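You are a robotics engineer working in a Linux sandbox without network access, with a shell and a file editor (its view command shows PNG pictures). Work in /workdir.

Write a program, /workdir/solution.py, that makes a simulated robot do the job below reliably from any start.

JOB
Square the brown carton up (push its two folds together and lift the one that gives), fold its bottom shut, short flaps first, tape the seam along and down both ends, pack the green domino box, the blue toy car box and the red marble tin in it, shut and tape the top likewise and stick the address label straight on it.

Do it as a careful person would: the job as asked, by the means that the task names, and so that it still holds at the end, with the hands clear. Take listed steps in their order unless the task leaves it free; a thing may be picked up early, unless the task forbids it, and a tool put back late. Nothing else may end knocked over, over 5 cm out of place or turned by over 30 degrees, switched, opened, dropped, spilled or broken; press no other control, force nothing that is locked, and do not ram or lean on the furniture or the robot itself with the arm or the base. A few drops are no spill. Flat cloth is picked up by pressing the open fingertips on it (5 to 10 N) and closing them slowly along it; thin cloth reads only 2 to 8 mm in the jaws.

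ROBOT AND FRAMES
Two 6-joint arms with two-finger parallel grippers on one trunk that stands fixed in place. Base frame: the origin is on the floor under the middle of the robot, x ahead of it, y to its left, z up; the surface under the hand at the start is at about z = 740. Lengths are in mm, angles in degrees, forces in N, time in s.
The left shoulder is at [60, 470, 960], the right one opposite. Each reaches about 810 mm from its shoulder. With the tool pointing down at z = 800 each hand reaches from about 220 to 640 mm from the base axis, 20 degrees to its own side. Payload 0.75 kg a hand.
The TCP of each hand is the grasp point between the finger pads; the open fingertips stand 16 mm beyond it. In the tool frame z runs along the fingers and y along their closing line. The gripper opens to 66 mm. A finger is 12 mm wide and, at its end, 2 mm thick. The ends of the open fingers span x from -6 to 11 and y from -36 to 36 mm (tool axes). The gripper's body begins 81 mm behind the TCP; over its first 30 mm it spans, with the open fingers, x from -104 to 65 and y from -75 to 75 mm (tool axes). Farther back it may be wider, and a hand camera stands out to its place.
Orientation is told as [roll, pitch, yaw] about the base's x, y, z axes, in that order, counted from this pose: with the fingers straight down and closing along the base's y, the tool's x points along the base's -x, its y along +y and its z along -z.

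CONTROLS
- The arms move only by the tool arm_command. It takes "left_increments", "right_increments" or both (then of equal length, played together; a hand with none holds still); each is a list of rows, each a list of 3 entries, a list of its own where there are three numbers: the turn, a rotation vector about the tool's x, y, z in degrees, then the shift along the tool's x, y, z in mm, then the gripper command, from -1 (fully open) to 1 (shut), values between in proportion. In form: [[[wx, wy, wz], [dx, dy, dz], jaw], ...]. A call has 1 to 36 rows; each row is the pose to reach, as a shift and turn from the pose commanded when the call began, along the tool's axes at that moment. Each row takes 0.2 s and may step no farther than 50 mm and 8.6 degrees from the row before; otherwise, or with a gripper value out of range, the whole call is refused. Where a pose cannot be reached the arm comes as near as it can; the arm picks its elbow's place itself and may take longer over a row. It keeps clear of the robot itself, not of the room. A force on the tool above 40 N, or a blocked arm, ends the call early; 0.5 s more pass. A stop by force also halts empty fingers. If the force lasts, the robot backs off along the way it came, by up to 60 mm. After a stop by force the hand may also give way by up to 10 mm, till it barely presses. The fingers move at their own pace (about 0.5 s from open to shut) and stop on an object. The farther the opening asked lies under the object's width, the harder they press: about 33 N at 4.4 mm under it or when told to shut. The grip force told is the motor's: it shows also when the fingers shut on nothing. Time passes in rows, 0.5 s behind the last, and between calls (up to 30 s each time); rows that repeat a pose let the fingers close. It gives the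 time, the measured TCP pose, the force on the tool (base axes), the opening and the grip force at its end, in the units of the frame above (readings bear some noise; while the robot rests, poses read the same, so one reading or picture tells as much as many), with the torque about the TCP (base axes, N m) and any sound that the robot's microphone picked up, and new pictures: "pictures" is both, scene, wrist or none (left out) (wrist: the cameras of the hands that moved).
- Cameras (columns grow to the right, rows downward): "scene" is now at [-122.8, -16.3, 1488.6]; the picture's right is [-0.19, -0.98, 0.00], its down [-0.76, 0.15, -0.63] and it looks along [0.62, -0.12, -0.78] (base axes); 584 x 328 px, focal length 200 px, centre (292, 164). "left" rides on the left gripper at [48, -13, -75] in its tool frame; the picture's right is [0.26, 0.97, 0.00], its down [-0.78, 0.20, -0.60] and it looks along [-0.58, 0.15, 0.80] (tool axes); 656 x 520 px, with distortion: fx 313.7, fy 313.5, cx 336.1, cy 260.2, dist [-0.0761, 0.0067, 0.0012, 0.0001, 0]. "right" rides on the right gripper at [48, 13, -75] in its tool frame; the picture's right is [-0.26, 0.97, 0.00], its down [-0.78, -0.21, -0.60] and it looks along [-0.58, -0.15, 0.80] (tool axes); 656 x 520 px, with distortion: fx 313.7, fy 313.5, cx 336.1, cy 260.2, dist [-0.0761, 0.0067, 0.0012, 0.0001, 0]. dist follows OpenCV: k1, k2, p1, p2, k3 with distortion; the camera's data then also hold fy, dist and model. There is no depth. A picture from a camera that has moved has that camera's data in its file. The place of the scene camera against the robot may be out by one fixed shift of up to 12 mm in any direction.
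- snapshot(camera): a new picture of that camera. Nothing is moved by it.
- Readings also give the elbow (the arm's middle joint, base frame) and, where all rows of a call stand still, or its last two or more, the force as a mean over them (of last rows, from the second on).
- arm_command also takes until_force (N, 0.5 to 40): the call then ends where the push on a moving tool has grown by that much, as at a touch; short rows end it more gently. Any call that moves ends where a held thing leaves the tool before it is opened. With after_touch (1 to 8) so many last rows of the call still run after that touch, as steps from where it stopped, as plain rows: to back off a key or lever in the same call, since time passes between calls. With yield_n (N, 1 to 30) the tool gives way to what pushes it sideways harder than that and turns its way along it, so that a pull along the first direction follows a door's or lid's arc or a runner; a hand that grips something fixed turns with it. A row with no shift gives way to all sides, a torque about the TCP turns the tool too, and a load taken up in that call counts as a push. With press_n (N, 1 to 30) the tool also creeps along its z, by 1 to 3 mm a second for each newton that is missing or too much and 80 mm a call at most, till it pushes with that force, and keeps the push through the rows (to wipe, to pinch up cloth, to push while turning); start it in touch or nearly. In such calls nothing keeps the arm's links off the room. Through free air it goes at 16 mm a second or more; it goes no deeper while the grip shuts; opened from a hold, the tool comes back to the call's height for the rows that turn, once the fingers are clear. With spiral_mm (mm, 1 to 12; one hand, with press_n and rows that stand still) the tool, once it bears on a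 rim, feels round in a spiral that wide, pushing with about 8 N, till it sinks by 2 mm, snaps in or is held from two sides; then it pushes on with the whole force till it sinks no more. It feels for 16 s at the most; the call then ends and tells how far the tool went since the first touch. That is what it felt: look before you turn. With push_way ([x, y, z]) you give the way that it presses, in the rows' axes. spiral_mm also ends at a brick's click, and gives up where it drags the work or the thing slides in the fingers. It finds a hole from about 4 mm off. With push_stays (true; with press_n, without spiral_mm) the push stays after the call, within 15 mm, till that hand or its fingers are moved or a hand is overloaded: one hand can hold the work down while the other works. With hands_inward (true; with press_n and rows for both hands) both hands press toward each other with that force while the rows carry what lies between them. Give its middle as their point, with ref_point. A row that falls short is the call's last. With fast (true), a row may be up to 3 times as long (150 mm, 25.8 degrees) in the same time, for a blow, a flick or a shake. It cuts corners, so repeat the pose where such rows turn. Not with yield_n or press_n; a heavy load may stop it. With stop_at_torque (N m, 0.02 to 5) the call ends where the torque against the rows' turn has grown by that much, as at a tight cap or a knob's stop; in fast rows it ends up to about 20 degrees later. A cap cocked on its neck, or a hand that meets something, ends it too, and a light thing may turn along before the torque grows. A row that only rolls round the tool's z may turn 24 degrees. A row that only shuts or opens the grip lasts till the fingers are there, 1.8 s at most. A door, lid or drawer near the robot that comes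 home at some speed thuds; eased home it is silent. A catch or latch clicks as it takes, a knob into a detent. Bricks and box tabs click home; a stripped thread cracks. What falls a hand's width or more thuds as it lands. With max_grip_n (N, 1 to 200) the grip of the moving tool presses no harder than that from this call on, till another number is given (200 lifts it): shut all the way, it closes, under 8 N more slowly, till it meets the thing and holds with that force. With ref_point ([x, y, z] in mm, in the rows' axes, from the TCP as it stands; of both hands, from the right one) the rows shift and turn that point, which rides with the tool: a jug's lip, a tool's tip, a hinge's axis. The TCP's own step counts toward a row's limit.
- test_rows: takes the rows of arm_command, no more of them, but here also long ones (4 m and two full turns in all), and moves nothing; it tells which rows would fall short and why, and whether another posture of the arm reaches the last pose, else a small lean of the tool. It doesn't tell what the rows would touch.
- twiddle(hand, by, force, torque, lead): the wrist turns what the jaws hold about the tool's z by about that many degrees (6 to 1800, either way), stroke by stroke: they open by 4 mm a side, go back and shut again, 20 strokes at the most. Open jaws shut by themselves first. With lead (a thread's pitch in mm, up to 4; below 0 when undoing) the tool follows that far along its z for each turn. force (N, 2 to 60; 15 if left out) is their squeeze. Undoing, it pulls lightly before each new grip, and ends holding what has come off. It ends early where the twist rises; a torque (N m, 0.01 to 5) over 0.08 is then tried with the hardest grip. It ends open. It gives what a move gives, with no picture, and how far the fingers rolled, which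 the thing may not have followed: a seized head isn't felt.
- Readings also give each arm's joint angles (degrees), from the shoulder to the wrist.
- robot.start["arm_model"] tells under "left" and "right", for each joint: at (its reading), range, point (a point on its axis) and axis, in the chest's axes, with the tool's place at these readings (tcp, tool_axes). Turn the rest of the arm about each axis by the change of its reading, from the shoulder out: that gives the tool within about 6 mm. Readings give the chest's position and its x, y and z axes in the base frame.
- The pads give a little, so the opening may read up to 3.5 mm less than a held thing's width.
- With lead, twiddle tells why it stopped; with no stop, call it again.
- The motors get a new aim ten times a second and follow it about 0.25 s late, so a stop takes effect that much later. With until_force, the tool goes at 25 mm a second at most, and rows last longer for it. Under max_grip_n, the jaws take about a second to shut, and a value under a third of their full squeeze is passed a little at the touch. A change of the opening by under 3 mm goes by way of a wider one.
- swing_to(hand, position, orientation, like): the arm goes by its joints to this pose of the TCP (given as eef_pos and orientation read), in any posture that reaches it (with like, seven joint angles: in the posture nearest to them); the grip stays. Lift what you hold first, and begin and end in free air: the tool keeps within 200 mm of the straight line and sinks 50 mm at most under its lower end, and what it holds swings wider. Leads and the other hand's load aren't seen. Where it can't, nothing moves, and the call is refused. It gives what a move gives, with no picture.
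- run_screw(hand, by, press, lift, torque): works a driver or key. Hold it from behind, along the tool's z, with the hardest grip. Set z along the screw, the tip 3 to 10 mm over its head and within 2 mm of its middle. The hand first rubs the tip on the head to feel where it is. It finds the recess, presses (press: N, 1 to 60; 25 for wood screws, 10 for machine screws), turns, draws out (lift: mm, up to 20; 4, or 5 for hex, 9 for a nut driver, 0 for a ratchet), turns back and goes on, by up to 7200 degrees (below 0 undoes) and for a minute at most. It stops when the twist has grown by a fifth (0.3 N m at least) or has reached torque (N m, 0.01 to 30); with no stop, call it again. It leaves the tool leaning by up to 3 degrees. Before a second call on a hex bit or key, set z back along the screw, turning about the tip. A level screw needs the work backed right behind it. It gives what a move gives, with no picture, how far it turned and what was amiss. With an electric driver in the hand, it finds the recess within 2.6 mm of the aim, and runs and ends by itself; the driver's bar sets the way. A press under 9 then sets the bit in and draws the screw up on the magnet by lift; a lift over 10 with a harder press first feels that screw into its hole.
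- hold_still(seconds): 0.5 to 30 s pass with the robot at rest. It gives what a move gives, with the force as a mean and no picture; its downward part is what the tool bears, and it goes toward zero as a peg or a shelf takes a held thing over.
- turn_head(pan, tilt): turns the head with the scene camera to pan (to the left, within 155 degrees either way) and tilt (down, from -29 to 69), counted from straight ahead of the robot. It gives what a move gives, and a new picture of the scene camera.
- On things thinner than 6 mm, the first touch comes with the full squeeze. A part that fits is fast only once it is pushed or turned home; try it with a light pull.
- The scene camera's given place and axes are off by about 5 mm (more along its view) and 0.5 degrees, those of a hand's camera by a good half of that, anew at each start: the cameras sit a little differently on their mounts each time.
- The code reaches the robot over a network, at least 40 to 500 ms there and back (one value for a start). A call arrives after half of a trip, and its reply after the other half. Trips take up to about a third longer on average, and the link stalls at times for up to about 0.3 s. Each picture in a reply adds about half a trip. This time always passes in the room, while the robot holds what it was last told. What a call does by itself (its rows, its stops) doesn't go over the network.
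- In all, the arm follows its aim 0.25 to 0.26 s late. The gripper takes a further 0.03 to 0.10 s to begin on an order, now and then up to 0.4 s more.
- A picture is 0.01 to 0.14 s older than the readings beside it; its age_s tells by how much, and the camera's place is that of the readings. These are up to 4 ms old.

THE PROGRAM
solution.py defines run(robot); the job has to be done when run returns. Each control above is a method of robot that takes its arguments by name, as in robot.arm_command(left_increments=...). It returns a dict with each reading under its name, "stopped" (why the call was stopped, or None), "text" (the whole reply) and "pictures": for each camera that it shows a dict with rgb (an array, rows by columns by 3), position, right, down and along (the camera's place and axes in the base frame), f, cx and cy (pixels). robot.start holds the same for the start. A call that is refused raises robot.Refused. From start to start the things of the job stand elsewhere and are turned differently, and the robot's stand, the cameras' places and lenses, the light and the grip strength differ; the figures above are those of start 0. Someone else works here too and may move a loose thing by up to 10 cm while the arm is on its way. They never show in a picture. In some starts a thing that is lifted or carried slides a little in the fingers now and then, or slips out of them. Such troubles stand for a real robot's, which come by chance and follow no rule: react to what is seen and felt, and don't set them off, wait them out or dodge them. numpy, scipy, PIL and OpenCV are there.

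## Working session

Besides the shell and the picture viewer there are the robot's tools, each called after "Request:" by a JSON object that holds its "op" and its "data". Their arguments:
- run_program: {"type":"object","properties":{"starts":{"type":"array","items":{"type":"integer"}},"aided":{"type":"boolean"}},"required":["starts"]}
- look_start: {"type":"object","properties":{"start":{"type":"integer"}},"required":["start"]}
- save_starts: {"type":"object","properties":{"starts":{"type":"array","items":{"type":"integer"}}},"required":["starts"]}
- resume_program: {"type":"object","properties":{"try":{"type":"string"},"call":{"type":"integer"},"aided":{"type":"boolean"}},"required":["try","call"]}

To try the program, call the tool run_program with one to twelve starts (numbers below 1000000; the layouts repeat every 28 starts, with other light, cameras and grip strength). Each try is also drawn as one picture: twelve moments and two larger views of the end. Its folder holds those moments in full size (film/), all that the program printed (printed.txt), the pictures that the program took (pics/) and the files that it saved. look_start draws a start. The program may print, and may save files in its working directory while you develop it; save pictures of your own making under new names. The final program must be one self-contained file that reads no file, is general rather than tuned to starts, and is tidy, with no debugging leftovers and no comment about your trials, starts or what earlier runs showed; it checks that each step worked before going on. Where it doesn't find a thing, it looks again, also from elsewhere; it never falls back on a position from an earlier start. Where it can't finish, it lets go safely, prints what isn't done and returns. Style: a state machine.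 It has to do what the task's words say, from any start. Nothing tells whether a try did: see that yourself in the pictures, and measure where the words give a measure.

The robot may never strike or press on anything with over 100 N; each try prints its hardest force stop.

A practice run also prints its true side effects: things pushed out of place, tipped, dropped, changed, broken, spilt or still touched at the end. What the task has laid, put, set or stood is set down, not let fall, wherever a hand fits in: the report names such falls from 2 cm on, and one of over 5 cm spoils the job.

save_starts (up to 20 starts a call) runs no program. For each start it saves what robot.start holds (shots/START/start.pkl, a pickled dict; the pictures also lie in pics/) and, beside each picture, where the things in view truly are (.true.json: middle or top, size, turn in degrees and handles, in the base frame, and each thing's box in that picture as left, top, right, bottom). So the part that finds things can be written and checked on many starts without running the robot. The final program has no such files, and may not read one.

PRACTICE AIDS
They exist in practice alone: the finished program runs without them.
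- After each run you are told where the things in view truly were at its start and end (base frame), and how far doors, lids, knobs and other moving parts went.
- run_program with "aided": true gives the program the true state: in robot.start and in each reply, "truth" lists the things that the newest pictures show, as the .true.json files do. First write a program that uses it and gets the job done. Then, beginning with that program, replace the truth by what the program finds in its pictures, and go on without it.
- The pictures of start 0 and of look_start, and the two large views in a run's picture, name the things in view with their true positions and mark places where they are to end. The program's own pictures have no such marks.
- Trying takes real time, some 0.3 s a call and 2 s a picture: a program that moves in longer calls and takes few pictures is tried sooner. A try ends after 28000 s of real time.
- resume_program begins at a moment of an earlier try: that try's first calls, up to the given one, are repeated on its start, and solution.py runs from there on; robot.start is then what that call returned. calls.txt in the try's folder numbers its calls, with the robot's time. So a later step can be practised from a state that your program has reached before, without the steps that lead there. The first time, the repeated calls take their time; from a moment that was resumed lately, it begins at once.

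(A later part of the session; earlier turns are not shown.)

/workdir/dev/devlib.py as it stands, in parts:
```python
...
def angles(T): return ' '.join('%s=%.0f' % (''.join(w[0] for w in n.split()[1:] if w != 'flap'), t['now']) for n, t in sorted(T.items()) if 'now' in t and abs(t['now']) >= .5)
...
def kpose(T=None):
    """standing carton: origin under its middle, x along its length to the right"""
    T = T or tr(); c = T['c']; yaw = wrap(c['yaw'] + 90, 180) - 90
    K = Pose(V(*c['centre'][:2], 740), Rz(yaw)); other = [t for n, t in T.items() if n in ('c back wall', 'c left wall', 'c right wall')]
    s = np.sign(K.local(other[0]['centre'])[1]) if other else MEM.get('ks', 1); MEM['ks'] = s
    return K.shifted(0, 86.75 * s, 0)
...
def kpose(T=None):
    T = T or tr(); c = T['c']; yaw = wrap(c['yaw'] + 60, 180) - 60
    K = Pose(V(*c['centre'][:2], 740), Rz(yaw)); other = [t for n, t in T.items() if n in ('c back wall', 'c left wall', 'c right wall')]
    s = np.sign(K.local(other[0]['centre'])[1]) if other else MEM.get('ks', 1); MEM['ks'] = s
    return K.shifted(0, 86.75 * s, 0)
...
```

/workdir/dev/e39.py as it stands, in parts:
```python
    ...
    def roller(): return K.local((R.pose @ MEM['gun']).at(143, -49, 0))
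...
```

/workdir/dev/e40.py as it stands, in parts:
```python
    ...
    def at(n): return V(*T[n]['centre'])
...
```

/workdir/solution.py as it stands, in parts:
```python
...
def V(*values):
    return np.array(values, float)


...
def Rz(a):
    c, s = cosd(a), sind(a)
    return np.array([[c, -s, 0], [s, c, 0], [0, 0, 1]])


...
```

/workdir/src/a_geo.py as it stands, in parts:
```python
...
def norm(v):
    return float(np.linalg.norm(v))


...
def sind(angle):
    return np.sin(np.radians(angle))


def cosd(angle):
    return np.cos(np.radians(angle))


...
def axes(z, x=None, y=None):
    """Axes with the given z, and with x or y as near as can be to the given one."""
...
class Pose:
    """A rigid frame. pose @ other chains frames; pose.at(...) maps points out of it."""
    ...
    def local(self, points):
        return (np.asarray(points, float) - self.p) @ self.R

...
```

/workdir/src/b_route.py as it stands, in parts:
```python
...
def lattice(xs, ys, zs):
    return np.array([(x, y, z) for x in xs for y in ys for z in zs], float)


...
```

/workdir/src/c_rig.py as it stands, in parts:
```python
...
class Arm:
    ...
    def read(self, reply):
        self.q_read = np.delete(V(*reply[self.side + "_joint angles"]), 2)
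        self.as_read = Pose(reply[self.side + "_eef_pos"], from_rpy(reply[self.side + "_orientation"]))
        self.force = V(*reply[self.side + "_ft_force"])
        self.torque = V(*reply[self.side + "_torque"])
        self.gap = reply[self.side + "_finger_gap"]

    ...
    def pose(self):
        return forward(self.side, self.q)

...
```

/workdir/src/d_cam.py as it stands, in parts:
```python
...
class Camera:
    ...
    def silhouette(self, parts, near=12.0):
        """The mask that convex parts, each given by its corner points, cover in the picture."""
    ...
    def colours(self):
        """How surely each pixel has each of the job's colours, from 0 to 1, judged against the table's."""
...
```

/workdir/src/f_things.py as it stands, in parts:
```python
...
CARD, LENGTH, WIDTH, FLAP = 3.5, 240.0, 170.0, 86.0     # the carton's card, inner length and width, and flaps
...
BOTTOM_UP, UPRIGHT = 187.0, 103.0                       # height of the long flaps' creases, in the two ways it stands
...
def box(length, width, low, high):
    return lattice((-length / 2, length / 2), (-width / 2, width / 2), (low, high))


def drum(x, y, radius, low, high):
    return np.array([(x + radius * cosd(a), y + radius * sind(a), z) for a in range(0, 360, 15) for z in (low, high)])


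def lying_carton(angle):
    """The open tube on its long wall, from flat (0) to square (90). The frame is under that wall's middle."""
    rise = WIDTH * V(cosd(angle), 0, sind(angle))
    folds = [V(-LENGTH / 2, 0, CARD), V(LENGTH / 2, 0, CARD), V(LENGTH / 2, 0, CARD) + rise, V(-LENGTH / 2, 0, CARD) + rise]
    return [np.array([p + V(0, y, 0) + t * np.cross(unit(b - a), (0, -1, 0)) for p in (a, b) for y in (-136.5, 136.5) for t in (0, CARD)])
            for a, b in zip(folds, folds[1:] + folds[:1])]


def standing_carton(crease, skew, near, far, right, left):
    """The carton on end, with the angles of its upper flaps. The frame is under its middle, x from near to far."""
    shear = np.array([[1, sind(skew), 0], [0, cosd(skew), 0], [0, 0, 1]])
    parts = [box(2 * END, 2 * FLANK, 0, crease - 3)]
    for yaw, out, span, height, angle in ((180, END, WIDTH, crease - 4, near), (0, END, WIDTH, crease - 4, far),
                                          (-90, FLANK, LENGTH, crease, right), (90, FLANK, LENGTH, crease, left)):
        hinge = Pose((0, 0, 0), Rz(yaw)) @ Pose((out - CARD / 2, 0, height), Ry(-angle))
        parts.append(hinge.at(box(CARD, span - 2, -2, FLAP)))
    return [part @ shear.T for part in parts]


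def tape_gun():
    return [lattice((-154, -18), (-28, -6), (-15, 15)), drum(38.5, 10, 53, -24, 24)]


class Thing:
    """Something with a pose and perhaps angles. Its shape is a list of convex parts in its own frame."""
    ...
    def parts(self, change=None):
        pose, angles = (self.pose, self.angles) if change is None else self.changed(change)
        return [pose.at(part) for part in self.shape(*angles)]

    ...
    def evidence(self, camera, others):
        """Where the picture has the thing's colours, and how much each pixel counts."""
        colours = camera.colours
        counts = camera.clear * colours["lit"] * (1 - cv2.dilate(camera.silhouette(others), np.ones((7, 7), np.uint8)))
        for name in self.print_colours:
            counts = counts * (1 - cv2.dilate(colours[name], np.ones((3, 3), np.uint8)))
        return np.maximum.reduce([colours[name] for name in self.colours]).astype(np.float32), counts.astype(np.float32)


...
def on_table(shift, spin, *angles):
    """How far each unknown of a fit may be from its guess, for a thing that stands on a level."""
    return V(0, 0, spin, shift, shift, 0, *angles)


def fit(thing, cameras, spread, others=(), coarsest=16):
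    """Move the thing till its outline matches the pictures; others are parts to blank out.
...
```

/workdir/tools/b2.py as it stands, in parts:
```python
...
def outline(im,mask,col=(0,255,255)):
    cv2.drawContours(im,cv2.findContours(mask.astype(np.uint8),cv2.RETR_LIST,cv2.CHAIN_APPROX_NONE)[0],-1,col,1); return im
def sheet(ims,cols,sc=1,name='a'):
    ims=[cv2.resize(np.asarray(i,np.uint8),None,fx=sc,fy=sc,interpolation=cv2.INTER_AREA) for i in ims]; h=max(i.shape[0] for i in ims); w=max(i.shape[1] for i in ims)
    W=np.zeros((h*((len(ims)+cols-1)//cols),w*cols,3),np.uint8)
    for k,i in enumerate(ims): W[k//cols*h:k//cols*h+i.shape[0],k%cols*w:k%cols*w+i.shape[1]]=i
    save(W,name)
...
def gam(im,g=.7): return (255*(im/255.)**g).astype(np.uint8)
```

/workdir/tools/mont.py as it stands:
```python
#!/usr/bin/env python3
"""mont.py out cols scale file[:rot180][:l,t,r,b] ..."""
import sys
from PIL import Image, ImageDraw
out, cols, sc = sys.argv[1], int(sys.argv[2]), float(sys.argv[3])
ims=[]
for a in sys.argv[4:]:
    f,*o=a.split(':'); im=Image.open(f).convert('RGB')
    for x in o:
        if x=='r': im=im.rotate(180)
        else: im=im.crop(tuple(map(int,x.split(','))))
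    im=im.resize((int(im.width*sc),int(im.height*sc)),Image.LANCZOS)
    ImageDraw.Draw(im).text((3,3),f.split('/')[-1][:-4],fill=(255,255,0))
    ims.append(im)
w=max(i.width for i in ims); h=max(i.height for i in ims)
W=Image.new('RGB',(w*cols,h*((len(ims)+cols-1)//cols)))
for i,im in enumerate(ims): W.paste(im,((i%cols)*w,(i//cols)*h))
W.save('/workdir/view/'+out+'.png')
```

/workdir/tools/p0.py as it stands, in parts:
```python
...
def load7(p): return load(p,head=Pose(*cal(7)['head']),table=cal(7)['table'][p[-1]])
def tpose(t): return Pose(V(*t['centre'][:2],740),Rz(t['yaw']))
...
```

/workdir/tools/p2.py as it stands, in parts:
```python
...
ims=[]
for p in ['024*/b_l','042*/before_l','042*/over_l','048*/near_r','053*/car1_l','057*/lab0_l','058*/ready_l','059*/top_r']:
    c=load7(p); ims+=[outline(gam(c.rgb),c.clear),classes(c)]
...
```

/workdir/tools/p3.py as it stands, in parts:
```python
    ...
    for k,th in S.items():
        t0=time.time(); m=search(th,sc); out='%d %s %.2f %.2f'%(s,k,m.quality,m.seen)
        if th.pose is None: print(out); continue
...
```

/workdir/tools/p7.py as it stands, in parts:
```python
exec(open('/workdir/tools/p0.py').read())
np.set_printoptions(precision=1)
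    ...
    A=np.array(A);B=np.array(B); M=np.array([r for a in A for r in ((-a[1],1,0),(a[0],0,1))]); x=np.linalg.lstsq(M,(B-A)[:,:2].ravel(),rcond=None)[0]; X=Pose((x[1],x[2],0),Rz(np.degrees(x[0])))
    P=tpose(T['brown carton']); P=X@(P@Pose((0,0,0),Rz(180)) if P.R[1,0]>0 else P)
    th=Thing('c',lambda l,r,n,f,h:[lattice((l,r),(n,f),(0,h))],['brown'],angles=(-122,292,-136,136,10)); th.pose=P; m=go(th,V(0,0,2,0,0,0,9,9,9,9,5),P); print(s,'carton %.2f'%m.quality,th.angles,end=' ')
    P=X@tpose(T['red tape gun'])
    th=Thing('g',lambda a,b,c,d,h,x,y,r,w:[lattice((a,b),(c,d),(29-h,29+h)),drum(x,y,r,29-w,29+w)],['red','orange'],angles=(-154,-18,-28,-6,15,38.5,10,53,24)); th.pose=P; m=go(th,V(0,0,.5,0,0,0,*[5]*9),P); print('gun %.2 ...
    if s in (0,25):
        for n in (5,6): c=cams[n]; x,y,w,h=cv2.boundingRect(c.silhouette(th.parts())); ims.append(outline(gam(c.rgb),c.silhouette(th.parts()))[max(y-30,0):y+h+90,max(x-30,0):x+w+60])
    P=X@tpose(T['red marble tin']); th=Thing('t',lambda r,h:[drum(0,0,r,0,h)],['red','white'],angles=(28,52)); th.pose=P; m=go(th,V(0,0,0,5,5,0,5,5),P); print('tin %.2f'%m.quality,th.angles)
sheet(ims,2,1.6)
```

View /workdir/view/a.png

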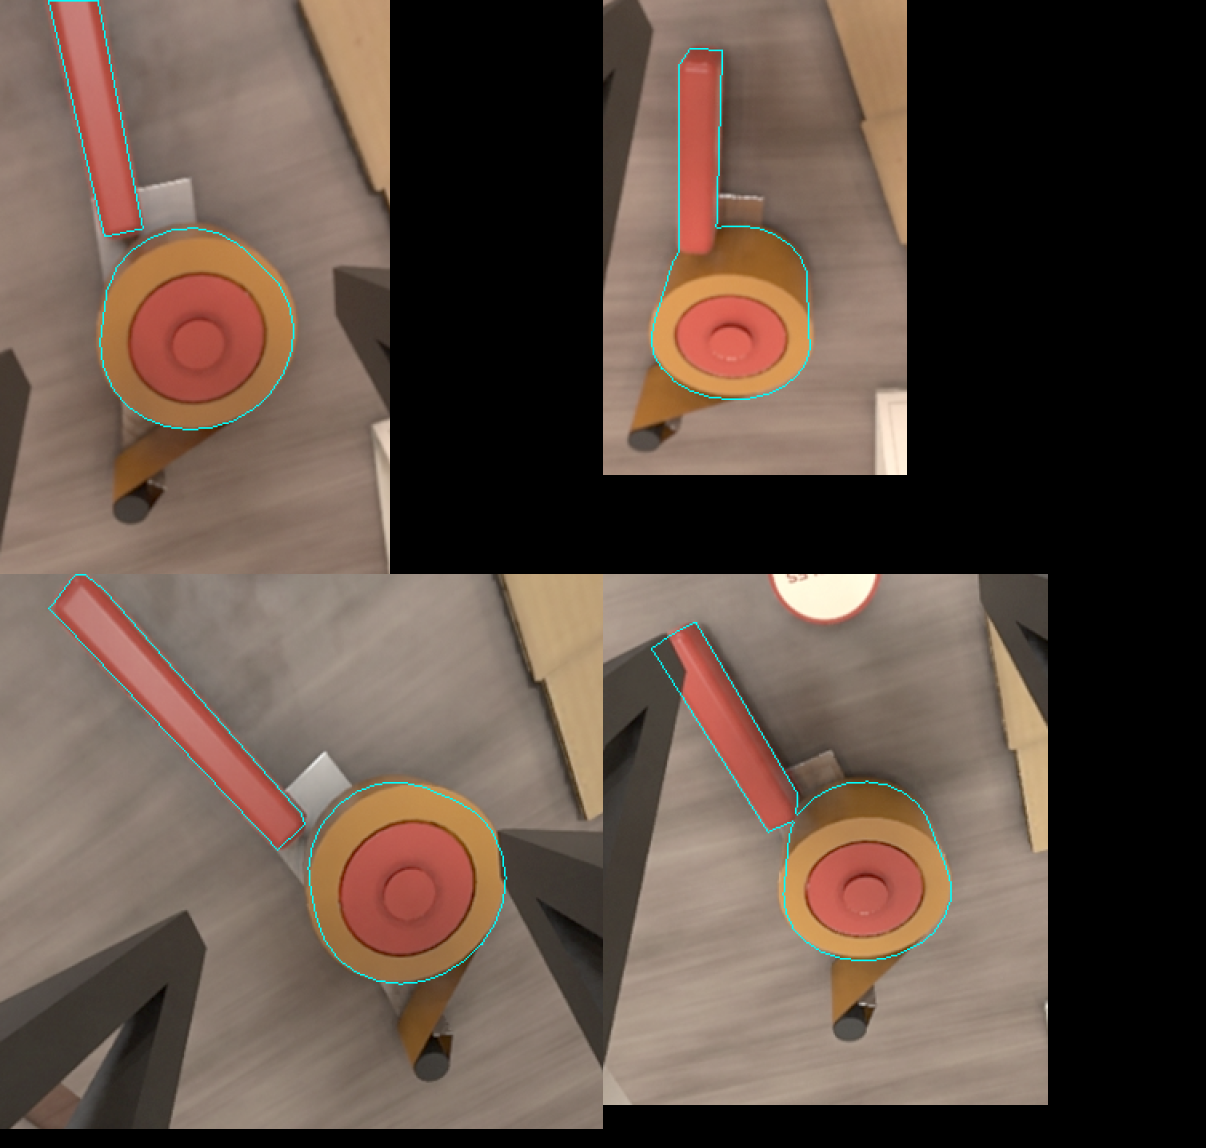

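```bash
cd /workdir; python - <<'EOF'
s=open('/workdir/src/f_things.py').read()
a=s.index('    return [np.array([p + V(0, y, 0)'); b=s.index('def standing_carton')
s=s[:a]+'''    parts = []
    for a, b, inset in zip(folds, folds[1:] + folds[:1], (3, 5, 3, 5)):
        wall = Pose((a + b) / 2, axes(np.cross(b - a, (0, -1, 0)), x=b - a))
        parts += [wall.at(box(norm(b - a), 101, 0, CARD)), wall.at(box(norm(b - a) - 2 * inset, 101 + 2 * FLAP, 0, CARD))]
    return parts


'''+s[b:]
s=s.replace("rise = WIDTH * V(cosd(angle), 0, sind(angle))","rise = V(WIDTH * cosd(angle), 0, WIDTH * sind(angle) - 2.5 * cosd(angle))")
s=s.replace("    return [lattice((-154, -18), (-28, -6), (-15, 15)), drum(38.5, 10, 53, -24, 24)]","""    \"\"\"Handle, roll and the tape on its way to the roller. Lying on the table, its frame is GUN_HEIGHT above it.\"\"\"
    return [lattice((-152, -25), (-27, -7), (-15, 15)), drum(38.5, 9.5, 53, -25, 27),
            np.vstack([lattice((74,), (49,), (-24, 24)), lattice((140, 143), (-36,), (-24, 24))])]""")
s=s.replace("return np.maximum.reduce([colours[name] for name in self.colours]).astype(np.float32), counts.astype(np.float32)","""found = np.maximum.reduce([colours[name] for name in self.colours])
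        return cv2.morphologyEx(found, cv2.MORPH_CLOSE, np.ones((5, 5), np.uint8)), counts""")
open('/workdir/src/f_things.py','w').write(s)
s=open('/workdir/tools/p7.py').read()
a=s.index("    th=Thing('c'"); b=s.index("    P=X@tpose(T['red tape gun'])")
s=s[:a]+"""    for use in ([0],[1],[0,1],range(25)):
        th=S['carton']; th.pose=P; m=fit(th,[cams[i] for i in use],on_table(10,5,0)); print('%.2f'%m.quality,P.local(th.pose.p)[:2],round(th.pose.yaw-P.yaw,1),end=' ')
"""+s[b:]
a=s.index("    th=Thing('g'"); b=s.index("    if s in (0,25)")
s=s[:a]+"    th=S['gun']; th.pose=P; m=fit(th,cams[5:6],on_table(10,5)); print('gun %.2f'%m.quality,P.local(th.pose.p)[:2],round(th.pose.yaw-P.yaw,1),end=' ')\n"+s[b:]
s=s.replace("sheet(ims,2,1.6)","sheet(ims,4,1)")
open('/workdir/tools/p7.py','w').write(s)
EOF
python tools/p7.py; cat > tools/p8.py <<'EOF'
exec(open('/workdir/tools/p0.py').read())
np.set_printoptions(precision=0)
ims=[]
for names,crease,ang in ((['024*/b_s'],BOTTOM_UP,0),(['042*/over_l'],BOTTOM_UP,50),(['048*/far_r','048*/near_r'],BOTTOM_UP,90),(['048*/away_s'],BOTTOM_UP,90),(['053*/car1_l','053*/car1_s'],UPRIGHT,0),(['056*/rest_s'],UPRIGHT,50),(['057*/far_r','057*/near_r'],UPRIGHT,90),(['059*/top_r'],UPRIGHT,90)):
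    cams=[load7(n) for n in names]; T={}
    for c in cams: T.update({t['name'].replace('brown carton','c').strip():t for t in c.meta['truth']})
    K=kpose(T); th=Thing('c',lambda *a:standing_carton(crease,*a),['brown'],['white','green','blue','yellow'],angles=(0,ang,ang,ang,ang)); th.pose=K@Pose((12,-10,0),Rz(5))
    t=time.time(); m=fit(th,cams,on_table(20,10,3,*[25 if ang<90 else 3]*4))
    print(names,'%.2f %.2f'%m[:2],K.local(th.pose.p)[:2].round(1).tolist(),round(th.pose.yaw-K.yaw,1),th.angles,m.doubt[6:],angles(T),'%.1fs'%(time.time()-t))
    for c in cams:
        im=outline(gam(c.rgb),c.silhouette(th.parts())); ims.append(im if c.f<350 else im[:400,300:800])
sheet(ims,4,.5,'b')
EOF
python tools/p8.py; python tools/mont.py c 1 1 view/a.png view/b.png
```

```text
0.94 [-0.3 -0.4] 1.0 0.97 [0.9 2.3] 0.4 0.94 [0.1 0.9] 0.8 0.92 [0.9 0.4] 0.7 gun 0.77 [-1.1 -0.3] -0.8 tin 0.97 [26.7 50.1]
0.95 [0.2 0.3] -0.0 0.98 [ 0.4 -0.6] -0.1 0.96 [ 0.2 -0.1] -0.0 0.93 [-0.2  0.1] -0.2 gun 0.77 [-1.9 -1.9] -0.6 tin 0.96 [26.8 51.4]
0.98 [0.3 0.7] 0.3 0.97 [ 1. -1.] 0.5 0.96 [ 0.6 -0.2] 0.4 0.92 [ 0.8 -0.7] 0.6 gun 0.77 [-2.5 -0.4] -0.6 tin 0.94 [26.7 50.8]
0.93 [-0.9  0.1] 0.7 0.95 [0.4 1.9] 0.5 0.93 [-0.2  0.8] 0.7 0.94 [0.6 1.3] 0.6 gun 0.82 [ 0.2 -2. ] 0.1 tin 0.98 [26.8 48.3]
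0.93 [-0.5 -1.4] 1.0 0.96 [1.5 1.1] 0.5 0.92 [ 0.2 -0.4] 1.0 0.92 [ 0.8 -0.3] 0.8 gun 0.80 [ 0.1 -1.8] -0.5 tin 0.96 [26.3 50.8]
0.96 [0.2 0.2] -0.4 0.98 [1.4 0.3] 0.0 0.95 [0.7 0.4] -0.3 0.94 [0.7 0.8] -0.0 gun 0.81 [-0.9 -1.3] -0.4 tin 0.90 [26.7 52.1]
['024*/b_s'] 0.90 0.93 [-0.9, 6.1] -0.4 [0. 0. 1. 0. 8.] [ 1. 25.  1. 25.  1.] bw=90 fb=1 lw=90 rw=90 0.4s
['042*/over_l'] 0.93 0.75 [-17.3, 1.3] 0.9 [ 8. 85. 54. 45. 44.] [1. 4. 1. 1. 1.] bb=41 bw=88 fb=47 lb=90 lw=92 rb=91 rw=92 1.3s
['048*/far_r', '048*/near_r'] 0.85 0.63 [-0.1, 0.2] 0.3 [-1. 90. 90. 89. 90.] [0. 3. 3. 1. 1.] bb=90 bw=88 fb=90 ft=0 lb=91 lt=1 lw=92 rb=91 rw=92 1.5s
['048*/away_s'] 0.76 0.74 [-6.3, 3.4] 0.6 [-5. 90. 90. 87. 87.] [1. 3. 3. 1. 2.] bb=90 bw=88 fb=90 ft=0 lb=91 lt=1 lw=92 rb=91 rw=92 0.7s
['053*/car1_l', '053*/car1_s'] 0.92 0.58 [8.3, 5.2] -0.1 [ 3.  4.  5. -2.  4.] [1. 2. 1. 1. 0.] bb=90 bw=88 fb=90 lb=90 lw=92 rb=90 rw=92 1.8s
['056*/rest_s'] 0.90 0.78 [8.3, -3.2] -2.3 [-0. 83. 46. 57. 35.] [1. 2. 2. 2. 1.] bb=90 bt=39 bw=88 ft=53 lb=90 lt=95 lw=92 rt=89 rw=92 0.8s
['057*/far_r', '057*/near_r'] 0.89 0.71 [1.1, -0.2] 0.7 [  1.  90.  90. 100.  90.] [0. 3. 3. 2. 2.] bb=90 bt=90 bw=88 ft=90 lt=94 lw=92 rt=90 rw=92 3.2s
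['059*/top_r'] 0.90 0.77 [2.3, 0.0] 0.1 [ 2. 90. 90. 86. 88.] [0. 3. 3. 1. 1.] bt=90 bw=88 ft=90 lt=94 lw=92 rt=90 rw=92 1.5s
```

View /workdir/view/c.png

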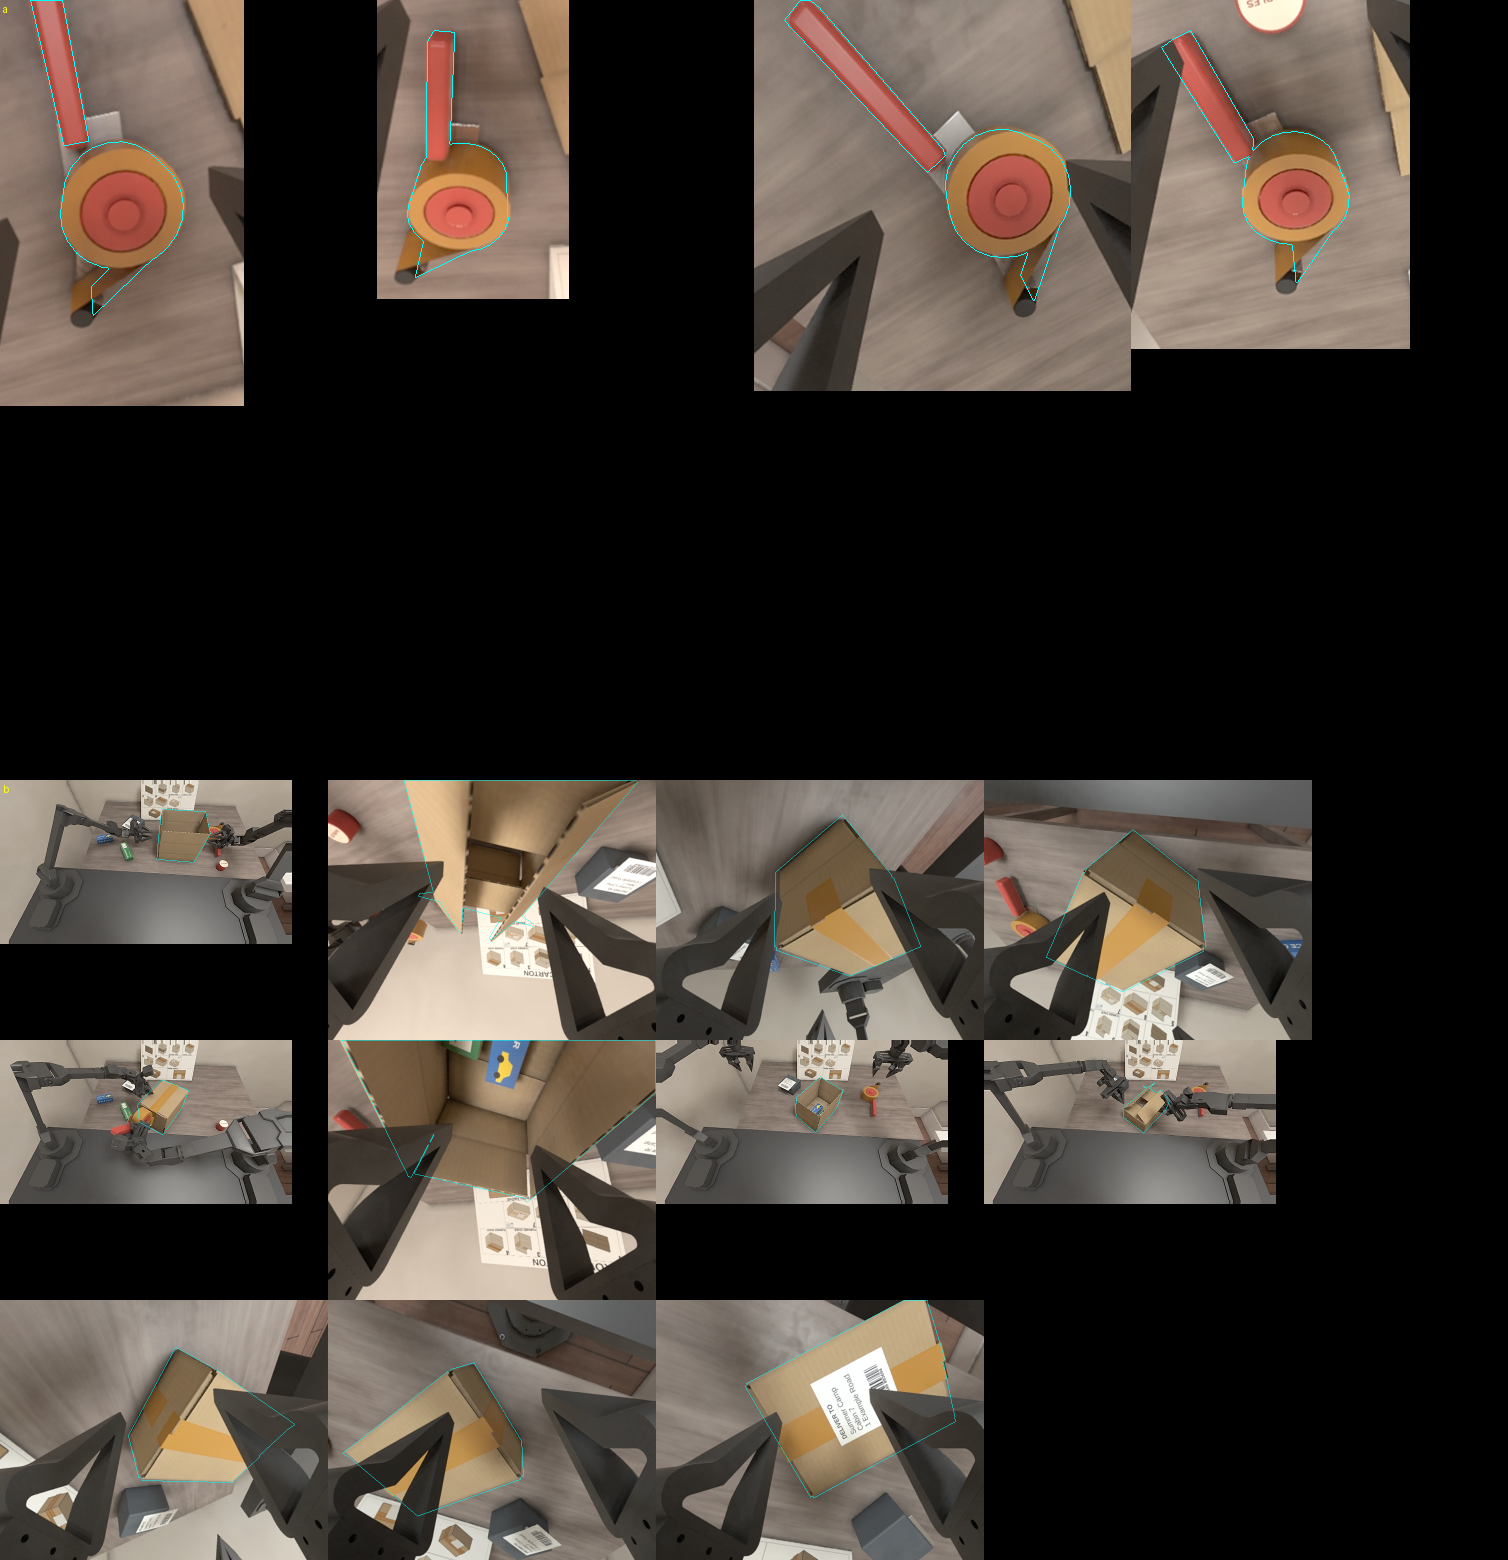

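```bash
cd /workdir; sed -i 's/np.vstack(\[lattice((74,), (49,), (-24, 24)), lattice((140, 143), (-36,), (-24, 24))\])/np.vstack([lattice((80,), (40, 42), (-24, 24)), lattice((130, 132), (-53,), (-24, 24))])/' src/f_things.py; python tools/p7.py | sed 's/.*gun/gun/'; for e in 21 30 31 32 35; do echo "# e$e"; cat dev/e$e.py; done
```

```text
gun 0.90 [0.1 0.2] -0.4 tin 0.97 [26.7 50.1]
gun 0.90 [-0.6 -1.4] -0.1 tin 0.96 [26.8 51.4]
gun 0.90 [-1.5  0.2] -0.1 tin 0.94 [26.7 50.8]
gun 0.93 [ 0.5 -1.5] 0.4 tin 0.98 [26.8 48.3]
gun 0.93 [ 0.8 -1.4] -0.1 tin 0.96 [26.3 50.8]
gun 0.92 [-0.4 -0.7] -0.0 tin 0.90 [26.7 52.1]
# e21
def main(robot):
    g = resumed(robot); L, R = g.arms
    truth(); K = Pose((372.7, -54.5, 740), Rz(-89)) if dry() else kpose(); repk("start"); H = 183
    lean = 15
    def hand(K, s, u, z): return tip(K.at(s * u, 20, z), axes(K.R @ V(0, sind(lean), -cosd(lean)), x=K.R @ V(0, -1, 0)))
    two = lambda K, *a: {L: hand(K, -1, *a), R: hand(K, 1, *a)}
    def arc(phi, r=50, off=0):
        thick = np.interp(phi, (0, 24, 90), (18, 4, 2)) + off
        return two(K, 122 - r * sind(phi) + 33 + thick * cosd(phi), H + r * cosd(phi) + 2 * sind(phi))
    def along(poses, **k): g.move({a: [p[a] for p in poses] for a in poses[0]}, **k)
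    g.grip({L: OPEN, R: OPEN}); carton_block(K)
    P = arc(0, off=20)
    for a in g.arms: g.travel(a, P[a])
    along([arc(p) for p in np.arange(0, 91, 9)], step=10); repk('90')
    along([arc(p) for p in np.arange(99, 127, 9)], step=10); repk('126'); show('down', L, R)
    gap = 15; d = 30
    g.move(two(K, 124.5 - gap / 2, H - d), jaws={a: [jaw_for(gap)] for a in g.arms}, step=4, hold=2); repk('pinch'); print('   ', [(a.gap, g.reply[a.side + '_grip_force']) for a in g.arms])
    K2 = Pose((380, -70, 740), Rz(-35)); u = 124.5 - gap / 2
    along([two(K.blend(K2, t), u, H - d) for t in np.linspace(0, 1, 13)[1:]]); repk('turned'); show('turned', L, R)
    g.move(two(K2, 112, H - d), jaws={a: [jaw_for(40)] for a in g.arms}, hold=1); repk('open')
    g.move(two(K2, 112, H + 30), step=10); repk('up'); g.move(two(K2, 150, H + 60), jaws={L: [SHUT], R: [SHUT]}); truth(); repk('out'); snap('scene', 'out')
    K = K2 if dry() else kpose(); carton_block(K)
    for a, s in ((L, -1), (R, 1)): g.move({a: a.goal + 20 * s * K.R[:, 0]})
    def long(s, phi, r=50, off=0, u=-30):
        ln = 28 if s > 0 else 35
        p = V(u, s * 87, H + 4) + r * V(0, -s * sind(phi), cosd(phi)) + (1.75 + off + (8 if s > 0 else 2) * max(cosd(phi + ln), 0)) * V(0, s * cosd(phi), sind(phi))
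        return tip(K.at(p), axes(K.R @ V(0, -s * sind(ln), -cosd(ln)), x=K.R @ (V(0, -1, 0) if s > 0 else V(-1, 0, 0))))
    both = lambda *a, **k: {L: long(1, *a, **k), R: long(-1, *a, **k)}
    for a in g.arms: g.travel(a, both(0, off=25)[a], both(90)[a])
    along([both(p) for p in np.arange(0, 46, 9)], step=10); repk('45')
    along([both(p) for p in np.arange(54, 100, 9)], step=10); repk('99'); show('flat', L, R); snap('scene', 'flat')
    along([both(p, off=4) for p in np.arange(90, 29, -10)] + [both(30, off=50)], step=12); truth(); repk('rest'); snap('scene', 'rest')
# e30
def main(robot):
    g = resumed(robot); L, R = g.arms
    g.move({R: R.goal + 60 * UP}); 
    K = Pose((368.2, -65.2, 740), Rz(-33)); carton_block(K, 195)
    B = K.shifted(0, 0, 137)
    K2 = Pose((378, -55, 740), Rz(-35)); mid = Pose(K2.p + 215 * UP, Rz(-22))
    def hand(s, B, out, tilt):
        Rt = B.R @ Ry(15 * (s < 0)) @ axes(V(0, -s * cosd(tilt), -sind(tilt)), x=UP)
        return tip(B.at(0, s * (88.5 + out + 6 * sind(abs(tilt))), 0), Rt)
    two = lambda B, out, tilt: {L: hand(1, B, out, tilt), R: hand(-1, B, out, tilt)}
    end = Pose(K2.p + 52 * UP, K2.R @ Ry(180))
    turn_ = [two(Pose(mid.p, mid.R @ Ry(-a)), 0, 0) for a in range(0, 181, 10)]
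    path = [two(B, 30, 38), two(B, 0, 38)] + turn_ + [two(end, 0, -36)]
    g.grip({L: jaw_for(44), R: jaw_for(44)})
    for a in (R, L): g.travel(a, *[p[a] for p in path])
    g.settle(L, R); show('beside', L, R)
    g.move(path[1], step=6); w = K.R[:, 1]
    g.run({L: [L.q_goal] * 3, R: [R.q_goal] * 3}, push={L: -8 * w, R: 8 * w}); repk('squeezed'); show('', L, R)
    along([two(B + 30 * UP, 0, 30)], step=6); along(turn_[:1]); repk('up'); along(turn_[1:10]); snap('scene', 'half'); print(tr()['c']); along(turn_[10:]); print(tr()['c']); show('turned', L, R)
    along([two(end + 15 * UP, 0, -36)]); along([two(end - 3 * UP, 0, -36)], step=5); print(tr()['c']); show('down', L, R)
    g.run({L: [L.q_goal] * 2, R: [R.q_goal] * 2}, push={L: 0 * w, R: 0 * w}); along([two(end + 8 * UP, 12, -36), two(end + 70 * UP, 35, -36)], step=10); truth(); repk('free'); snap('scene', 'free'); print(tr()['c'])
# e31
def main(robot):
    g = resumed(robot); L, R = g.arms
    T = truth(); K = kpose(); MEM['K'] = K; u, w = K.R[:, 0], K.R[:, 1]; carton_block(K, 195)
    g.move({L: L.goal + 110 * UP, R: R.goal + 110 * UP})
    def where(n):
        t = tr().get(n); print('   ', n, '#%d' % g.calls, *([K.local(t['centre']), round(wrap(t['yaw'] - K.yaw, 180)), t['tilt']] if t else []), end=' '); repk('')
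    def pick(arm, name, size, lean, off=0, yaw=None):
        t = SEEN[name]; yaw = wrap(t['yaw'] + 35, 180) - 35 if yaw is None else yaw
        I = Pose(V(*t['centre'][:2], 740 + size[2]), Rz(yaw))
        hold = tip(V(off, 0, -16), axes(V(-sind(lean), 0, -cosd(lean)), x=V(-1, 0, 0)))
        P = I @ hold
        g.grip({arm: OPEN}); g.travel(arm, P + 70 * UP, P); g.settle(arm); f0 = arm.force; g.move({arm: P}, step=12); g.settle(arm); g.grip({arm: SHUT}); print(name, arm.gap)
        hold = I.inv() @ arm.pose
        arm.load = hold.local(lattice((-size[0] / 2, size[0] / 2), (-size[1] / 2, size[1] / 2), (0, -size[2])))
        g.move({arm: P + 70 * UP}, step=15, rest=True); show('lifted', arm); print('    before', f0)
        return hold
    def let_go(arm, width):
        g.grip({arm: jaw_for(min(width + 10, 66))}); arm.load = np.zeros((0, 3))
    g.glide({R: V(20, 0, 90, 0, 85, 20)})
    hold = pick(L, 'green domino box', (140, 50, 36), -15, off=18)
    at = lambda z, t=25, ww=-37: K @ Pose((-40, ww, z), Rx(-t)) @ hold
    g.travel(L, within_reach('left', at(260)), at(52)); g.settle(L); snap('scene', 'dom0'); g.move({L: [at(150), at(60)]}, step=15); where('green domino box'); g.move({L: at(50)}, step=4); where('green domino box'); show('down', L)
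    let_go(L, 50); where('green domino box'); g.move({L: [L.goal.shifted(0, 0, -25), at(150), within_reach('left', at(230))]}, step=15); truth(); where('green domino box')
    g.glide({L: V(20, 0, 90, 0, 85, 20)}); snap('scene', 'dom1')
    K = kpose(); hold = pick(R, 'red marble tin', (56, 56, 52), 22, yaw=-20)
    at = lambda z: K @ Pose((-80, 14, z), Rx(6)) @ hold
    g.travel(R, at(270), at(60)); g.settle(R); g.move({R: at(70)}, step=15); where('red marble tin'); g.move({R: at(60)}, step=4); where('red marble tin'); show('down', R)
    let_go(R, 56); g.move({R: at(240)}, step=15); truth(); where('red marble tin')
    g.glide({R: V(20, 0, 90, 0, 85, 20)}); snap('scene', 'tin1')
    K = kpose(); hold = pick(L, 'blue toy car box', (110, 45, 40), -22, off=5)
    at = lambda z, uu=15: K @ Pose((uu, 3, z)) @ hold
    g.travel(L, within_reach('left', at(260)), at(50)); g.settle(L); g.move({L: [at(150), at(58)]}, step=15); where('blue toy car box'); g.move({L: [at(51), at(51, -12)]}, step=4); g.move({L: at(46, -12)}, step=4); where('blue toy car box'); show('down', L)
    let_go(L, 45); g.move({L: [at(150, -12), within_reach('left', at(230, -12))]}, step=15); snap(L, 'car1')
    for n in ('green domino box', 'red marble tin', 'blue toy car box'): where(n)
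    g.glide({L: V(20, 0, 90, 0, 85, 20)}); snap('scene', 'car1')
# e32
def main(robot):
    g = resumed(robot); L, R = g.arms
    K = Pose((382, -56.8, 740), Rz(-36)); MEM['K'] = K; u, w = K.R[:, 0], K.R[:, 1]; carton_block(K, 195)
    def where(n):
        t = tr().get(n); print('   ', n, '#%d' % g.calls, *([K.local(t['centre']), round(wrap(t['yaw'] - K.yaw, 180)), t['tilt']] if t else []), end=' '); repk('')
    def pick(arm, name, size, lean, off=0, yaw=None):
        hold = tip(V(off, 0, -16), axes(V(-sind(lean), 0, -cosd(lean)), x=V(-1, 0, 0)))
        def frame():
            t = SEEN[name]; return Pose(V(*t['centre'][:2], 740 + size[2]), Rz(wrap(t['yaw'] + 35, 180) - 35 if yaw is None else yaw))
        P = frame() @ hold
        g.grip({arm: OPEN}); g.travel(arm, P + 90 * UP, P)
        for k in range(4):
            truth(arm.side); print(name, SEEN[name]['centre'])
            I = frame(); P = I @ hold
            g.move({arm: P + 35 * UP}); g.settle(arm); truth(arm.side); print('  low', SEEN[name]['centre'])
            if norm(frame().p - I.p) < 4:
                ok = g.move({arm: P}, step=8, until_force=14); print('  down', ok, tr().get(name, {}).get('centre'))
                if ok:
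                    g.settle(arm); g.grip({arm: SHUT}); print(name, arm.gap)
                    if arm.gap > 15: break
            g.move({arm: P + 60 * UP}, jaws={arm: [OPEN]})
            if arm.unsure: g.swing(arm, arm.q_goal)
        hold = I.inv() @ arm.pose
        arm.load = hold.local(lattice((-size[0] / 2, size[0] / 2), (-size[1] / 2, size[1] / 2), (0, -size[2])))
        g.move({arm: P + 70 * UP}, step=15, rest=True); show('lifted', arm)
        return hold
    def let_go(arm, width):
        g.grip({arm: jaw_for(min(width + 10, 66))}); arm.load = np.zeros((0, 3))
    hold = pick(R, 'red marble tin', (56, 56, 52), 22, yaw=-20)
    at = lambda z: K @ Pose((-80, 14, z), Rx(6)) @ hold
    g.travel(R, at(270), at(60)); g.settle(R); g.move({R: at(70)}, step=15); where('red marble tin'); g.move({R: at(61)}, step=4); where('red marble tin'); show('down', R)
    let_go(R, 56); g.move({R: at(240)}, step=15); truth(); where('red marble tin')
    g.glide({R: V(20, 0, 90, 0, 85, 20)})
    K = kpose(); hold = pick(L, 'blue toy car box', (110, 45, 40), -20, off=10)
    at = lambda z, uu=18: K @ Pose((uu, 5, z)) @ hold
    g.travel(L, within_reach('left', at(260)), at(50)); g.settle(L); g.move({L: [at(150), at(58)]}, step=15); where('blue toy car box'); g.move({L: [at(54), at(54, -10)]}, step=4); where('blue toy car box'); g.move({L: at(48, -10)}, step=4); where('blue toy car box'); show('down', L)
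    let_go(L, 45); g.move({L: [at(150, -10), within_reach('left', at(230, -10))]}, step=15); snap(L, 'car1')
    K = kpose()
    for n in ('green domino box', 'red marble tin', 'blue toy car box'): where(n)
    g.glide({L: V(20, 0, 90, 0, 85, 20)}); snap('scene', 'car1')
# e35
def main(robot):
    g = resumed(robot); L, R = g.arms
    truth(); K = kpose(); u, w = K.R[:, 0], K.R[:, 1]; repk('start'); H = 99; carton_block(K, 192)
    lean = 15
    def far(uu, z): return tip(K.at(uu, 20, z), axes(K.R @ V(0, sind(lean), -cosd(lean)), x=-w))
    def farc(phi, r=50, off=0):
        thick = np.interp(phi, (0, 24, 90), (18, 4, 2)) + off
        return far(122 - r * sind(phi) + 33 + thick * cosd(phi), H + r * cosd(phi) + 2 * sind(phi))
    def near(phi, off=0, ww=65):
        r = np.interp(phi, (30, 90), (52, 44)); ln = 52
        p = V(-122, ww, H) + r * V(sind(phi), 0, cosd(phi)) + (1.75 + off + 9 * abs(cosd(phi + ln))) * V(-cosd(phi), 0, sind(phi))
        return tip(K.at(p), axes(K.R @ V(sind(ln), 0, -cosd(ln)), x=-u))
    g.grip({L: OPEN, R: OPEN})
    g.travel(L, near(0, 22), near(97)); g.travel(R, farc(0, off=20), farc(126)); g.settle(L, R)
    along([{L: near(p), R: farc(p)} for p in np.arange(0, 91, 9)], step=10); repk('90')
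    along([{L: near(104), R: farc(p)} for p in np.arange(99, 127, 9)], step=10, push={L: -5 * UP}); repk('126'); show('down', L, R)
    gap = 13; d = 30
    g.move({R: far(124.5 - gap / 2, H - d)}, jaws={R: [jaw_for(gap)]}, step=4, hold=2); repk('pinch'); print('   ', R.gap); snap('scene', 'pinch')
    g.move({R: far(112, H - d)}, jaws={R: [jaw_for(40)]}, hold=1); g.move({R: far(112, H + 30)}, step=10); g.move({R: far(160, H + 75)}, jaws={R: [SHUT]}); truth(); repk('out')
    g.grip({L: jaw_for(48)})
    K = kpose(); carton_block(K, 192); u, w = K.R[:, 0], K.R[:, 1]
    def long(s, phi, r=55, off=0, u=-30):
        ln = 28 if s > 0 else 35
        p = V(u, s * 87, H + 4) + r * V(0, -s * sind(phi), cosd(phi)) + (1.75 + off + (8 if s > 0 else 2) * max(cosd(phi + ln), 0)) * V(0, s * cosd(phi), sind(phi))
        return tip(K.at(p), axes(K.R @ V(0, -s * sind(ln), -cosd(ln)), x=K.R @ (V(0, -1, 0) if s > 0 else V(-1, 0, 0))))
    uu = -60
    g.travel(R, long(-1, 0, r=60, off=25, u=uu), long(-1, 90, u=uu))
    g.move({R: [long(-1, p, r=60, u=uu) for p in np.arange(0, 19, 9)]}, step=10); repk('18'); g.move({R: [long(-1, p, r=60, u=uu) for p in np.arange(27, 46, 9)]}, step=10); repk('45')
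    if not dry() and tr()['c front top flap']['now'] < 15: return
    g.move({R: [long(-1, p, r=np.interp(p, (45, 90), (60, 50)), u=uu) for p in np.arange(54, 91, 9)]}, step=10); g.move({R: R.goal}, push={R: -18 * UP}, hold=3); repk('90'); show('flat', R); snap('scene', 'right')
    g.grip({L: OPEN}); g.move({L: L.goal.shifted(0, 0, -85)}, step=12, push={L: 0 * UP}); repk('left out'); g.grip({L: SHUT})
    g.travel(L, long(1, 0, r=60, off=25, u=uu), long(1, 90, u=uu))
    g.move({L: [long(1, p, r=60, u=uu) for p in np.arange(0, 46, 9)]}, step=10); repk('45')
    g.move({L: [long(1, p, r=np.interp(p, (45, 90), (60, 50)), u=uu) for p in np.arange(54, 100, 9)]}, step=10); repk('99'); show('flat', L); snap('scene', 'both')
    g.move({L: L.goal + 70 * UP - 30 * u + 20 * w, R: R.goal + 70 * UP - 40 * w}, step=12, push={R: 0 * UP}); repk('rest')
    g.move({L: L.goal + 30 * UP - 60 * u, R: R.goal + 30 * UP - 40 * w}); snap('scene', 'rest')
```

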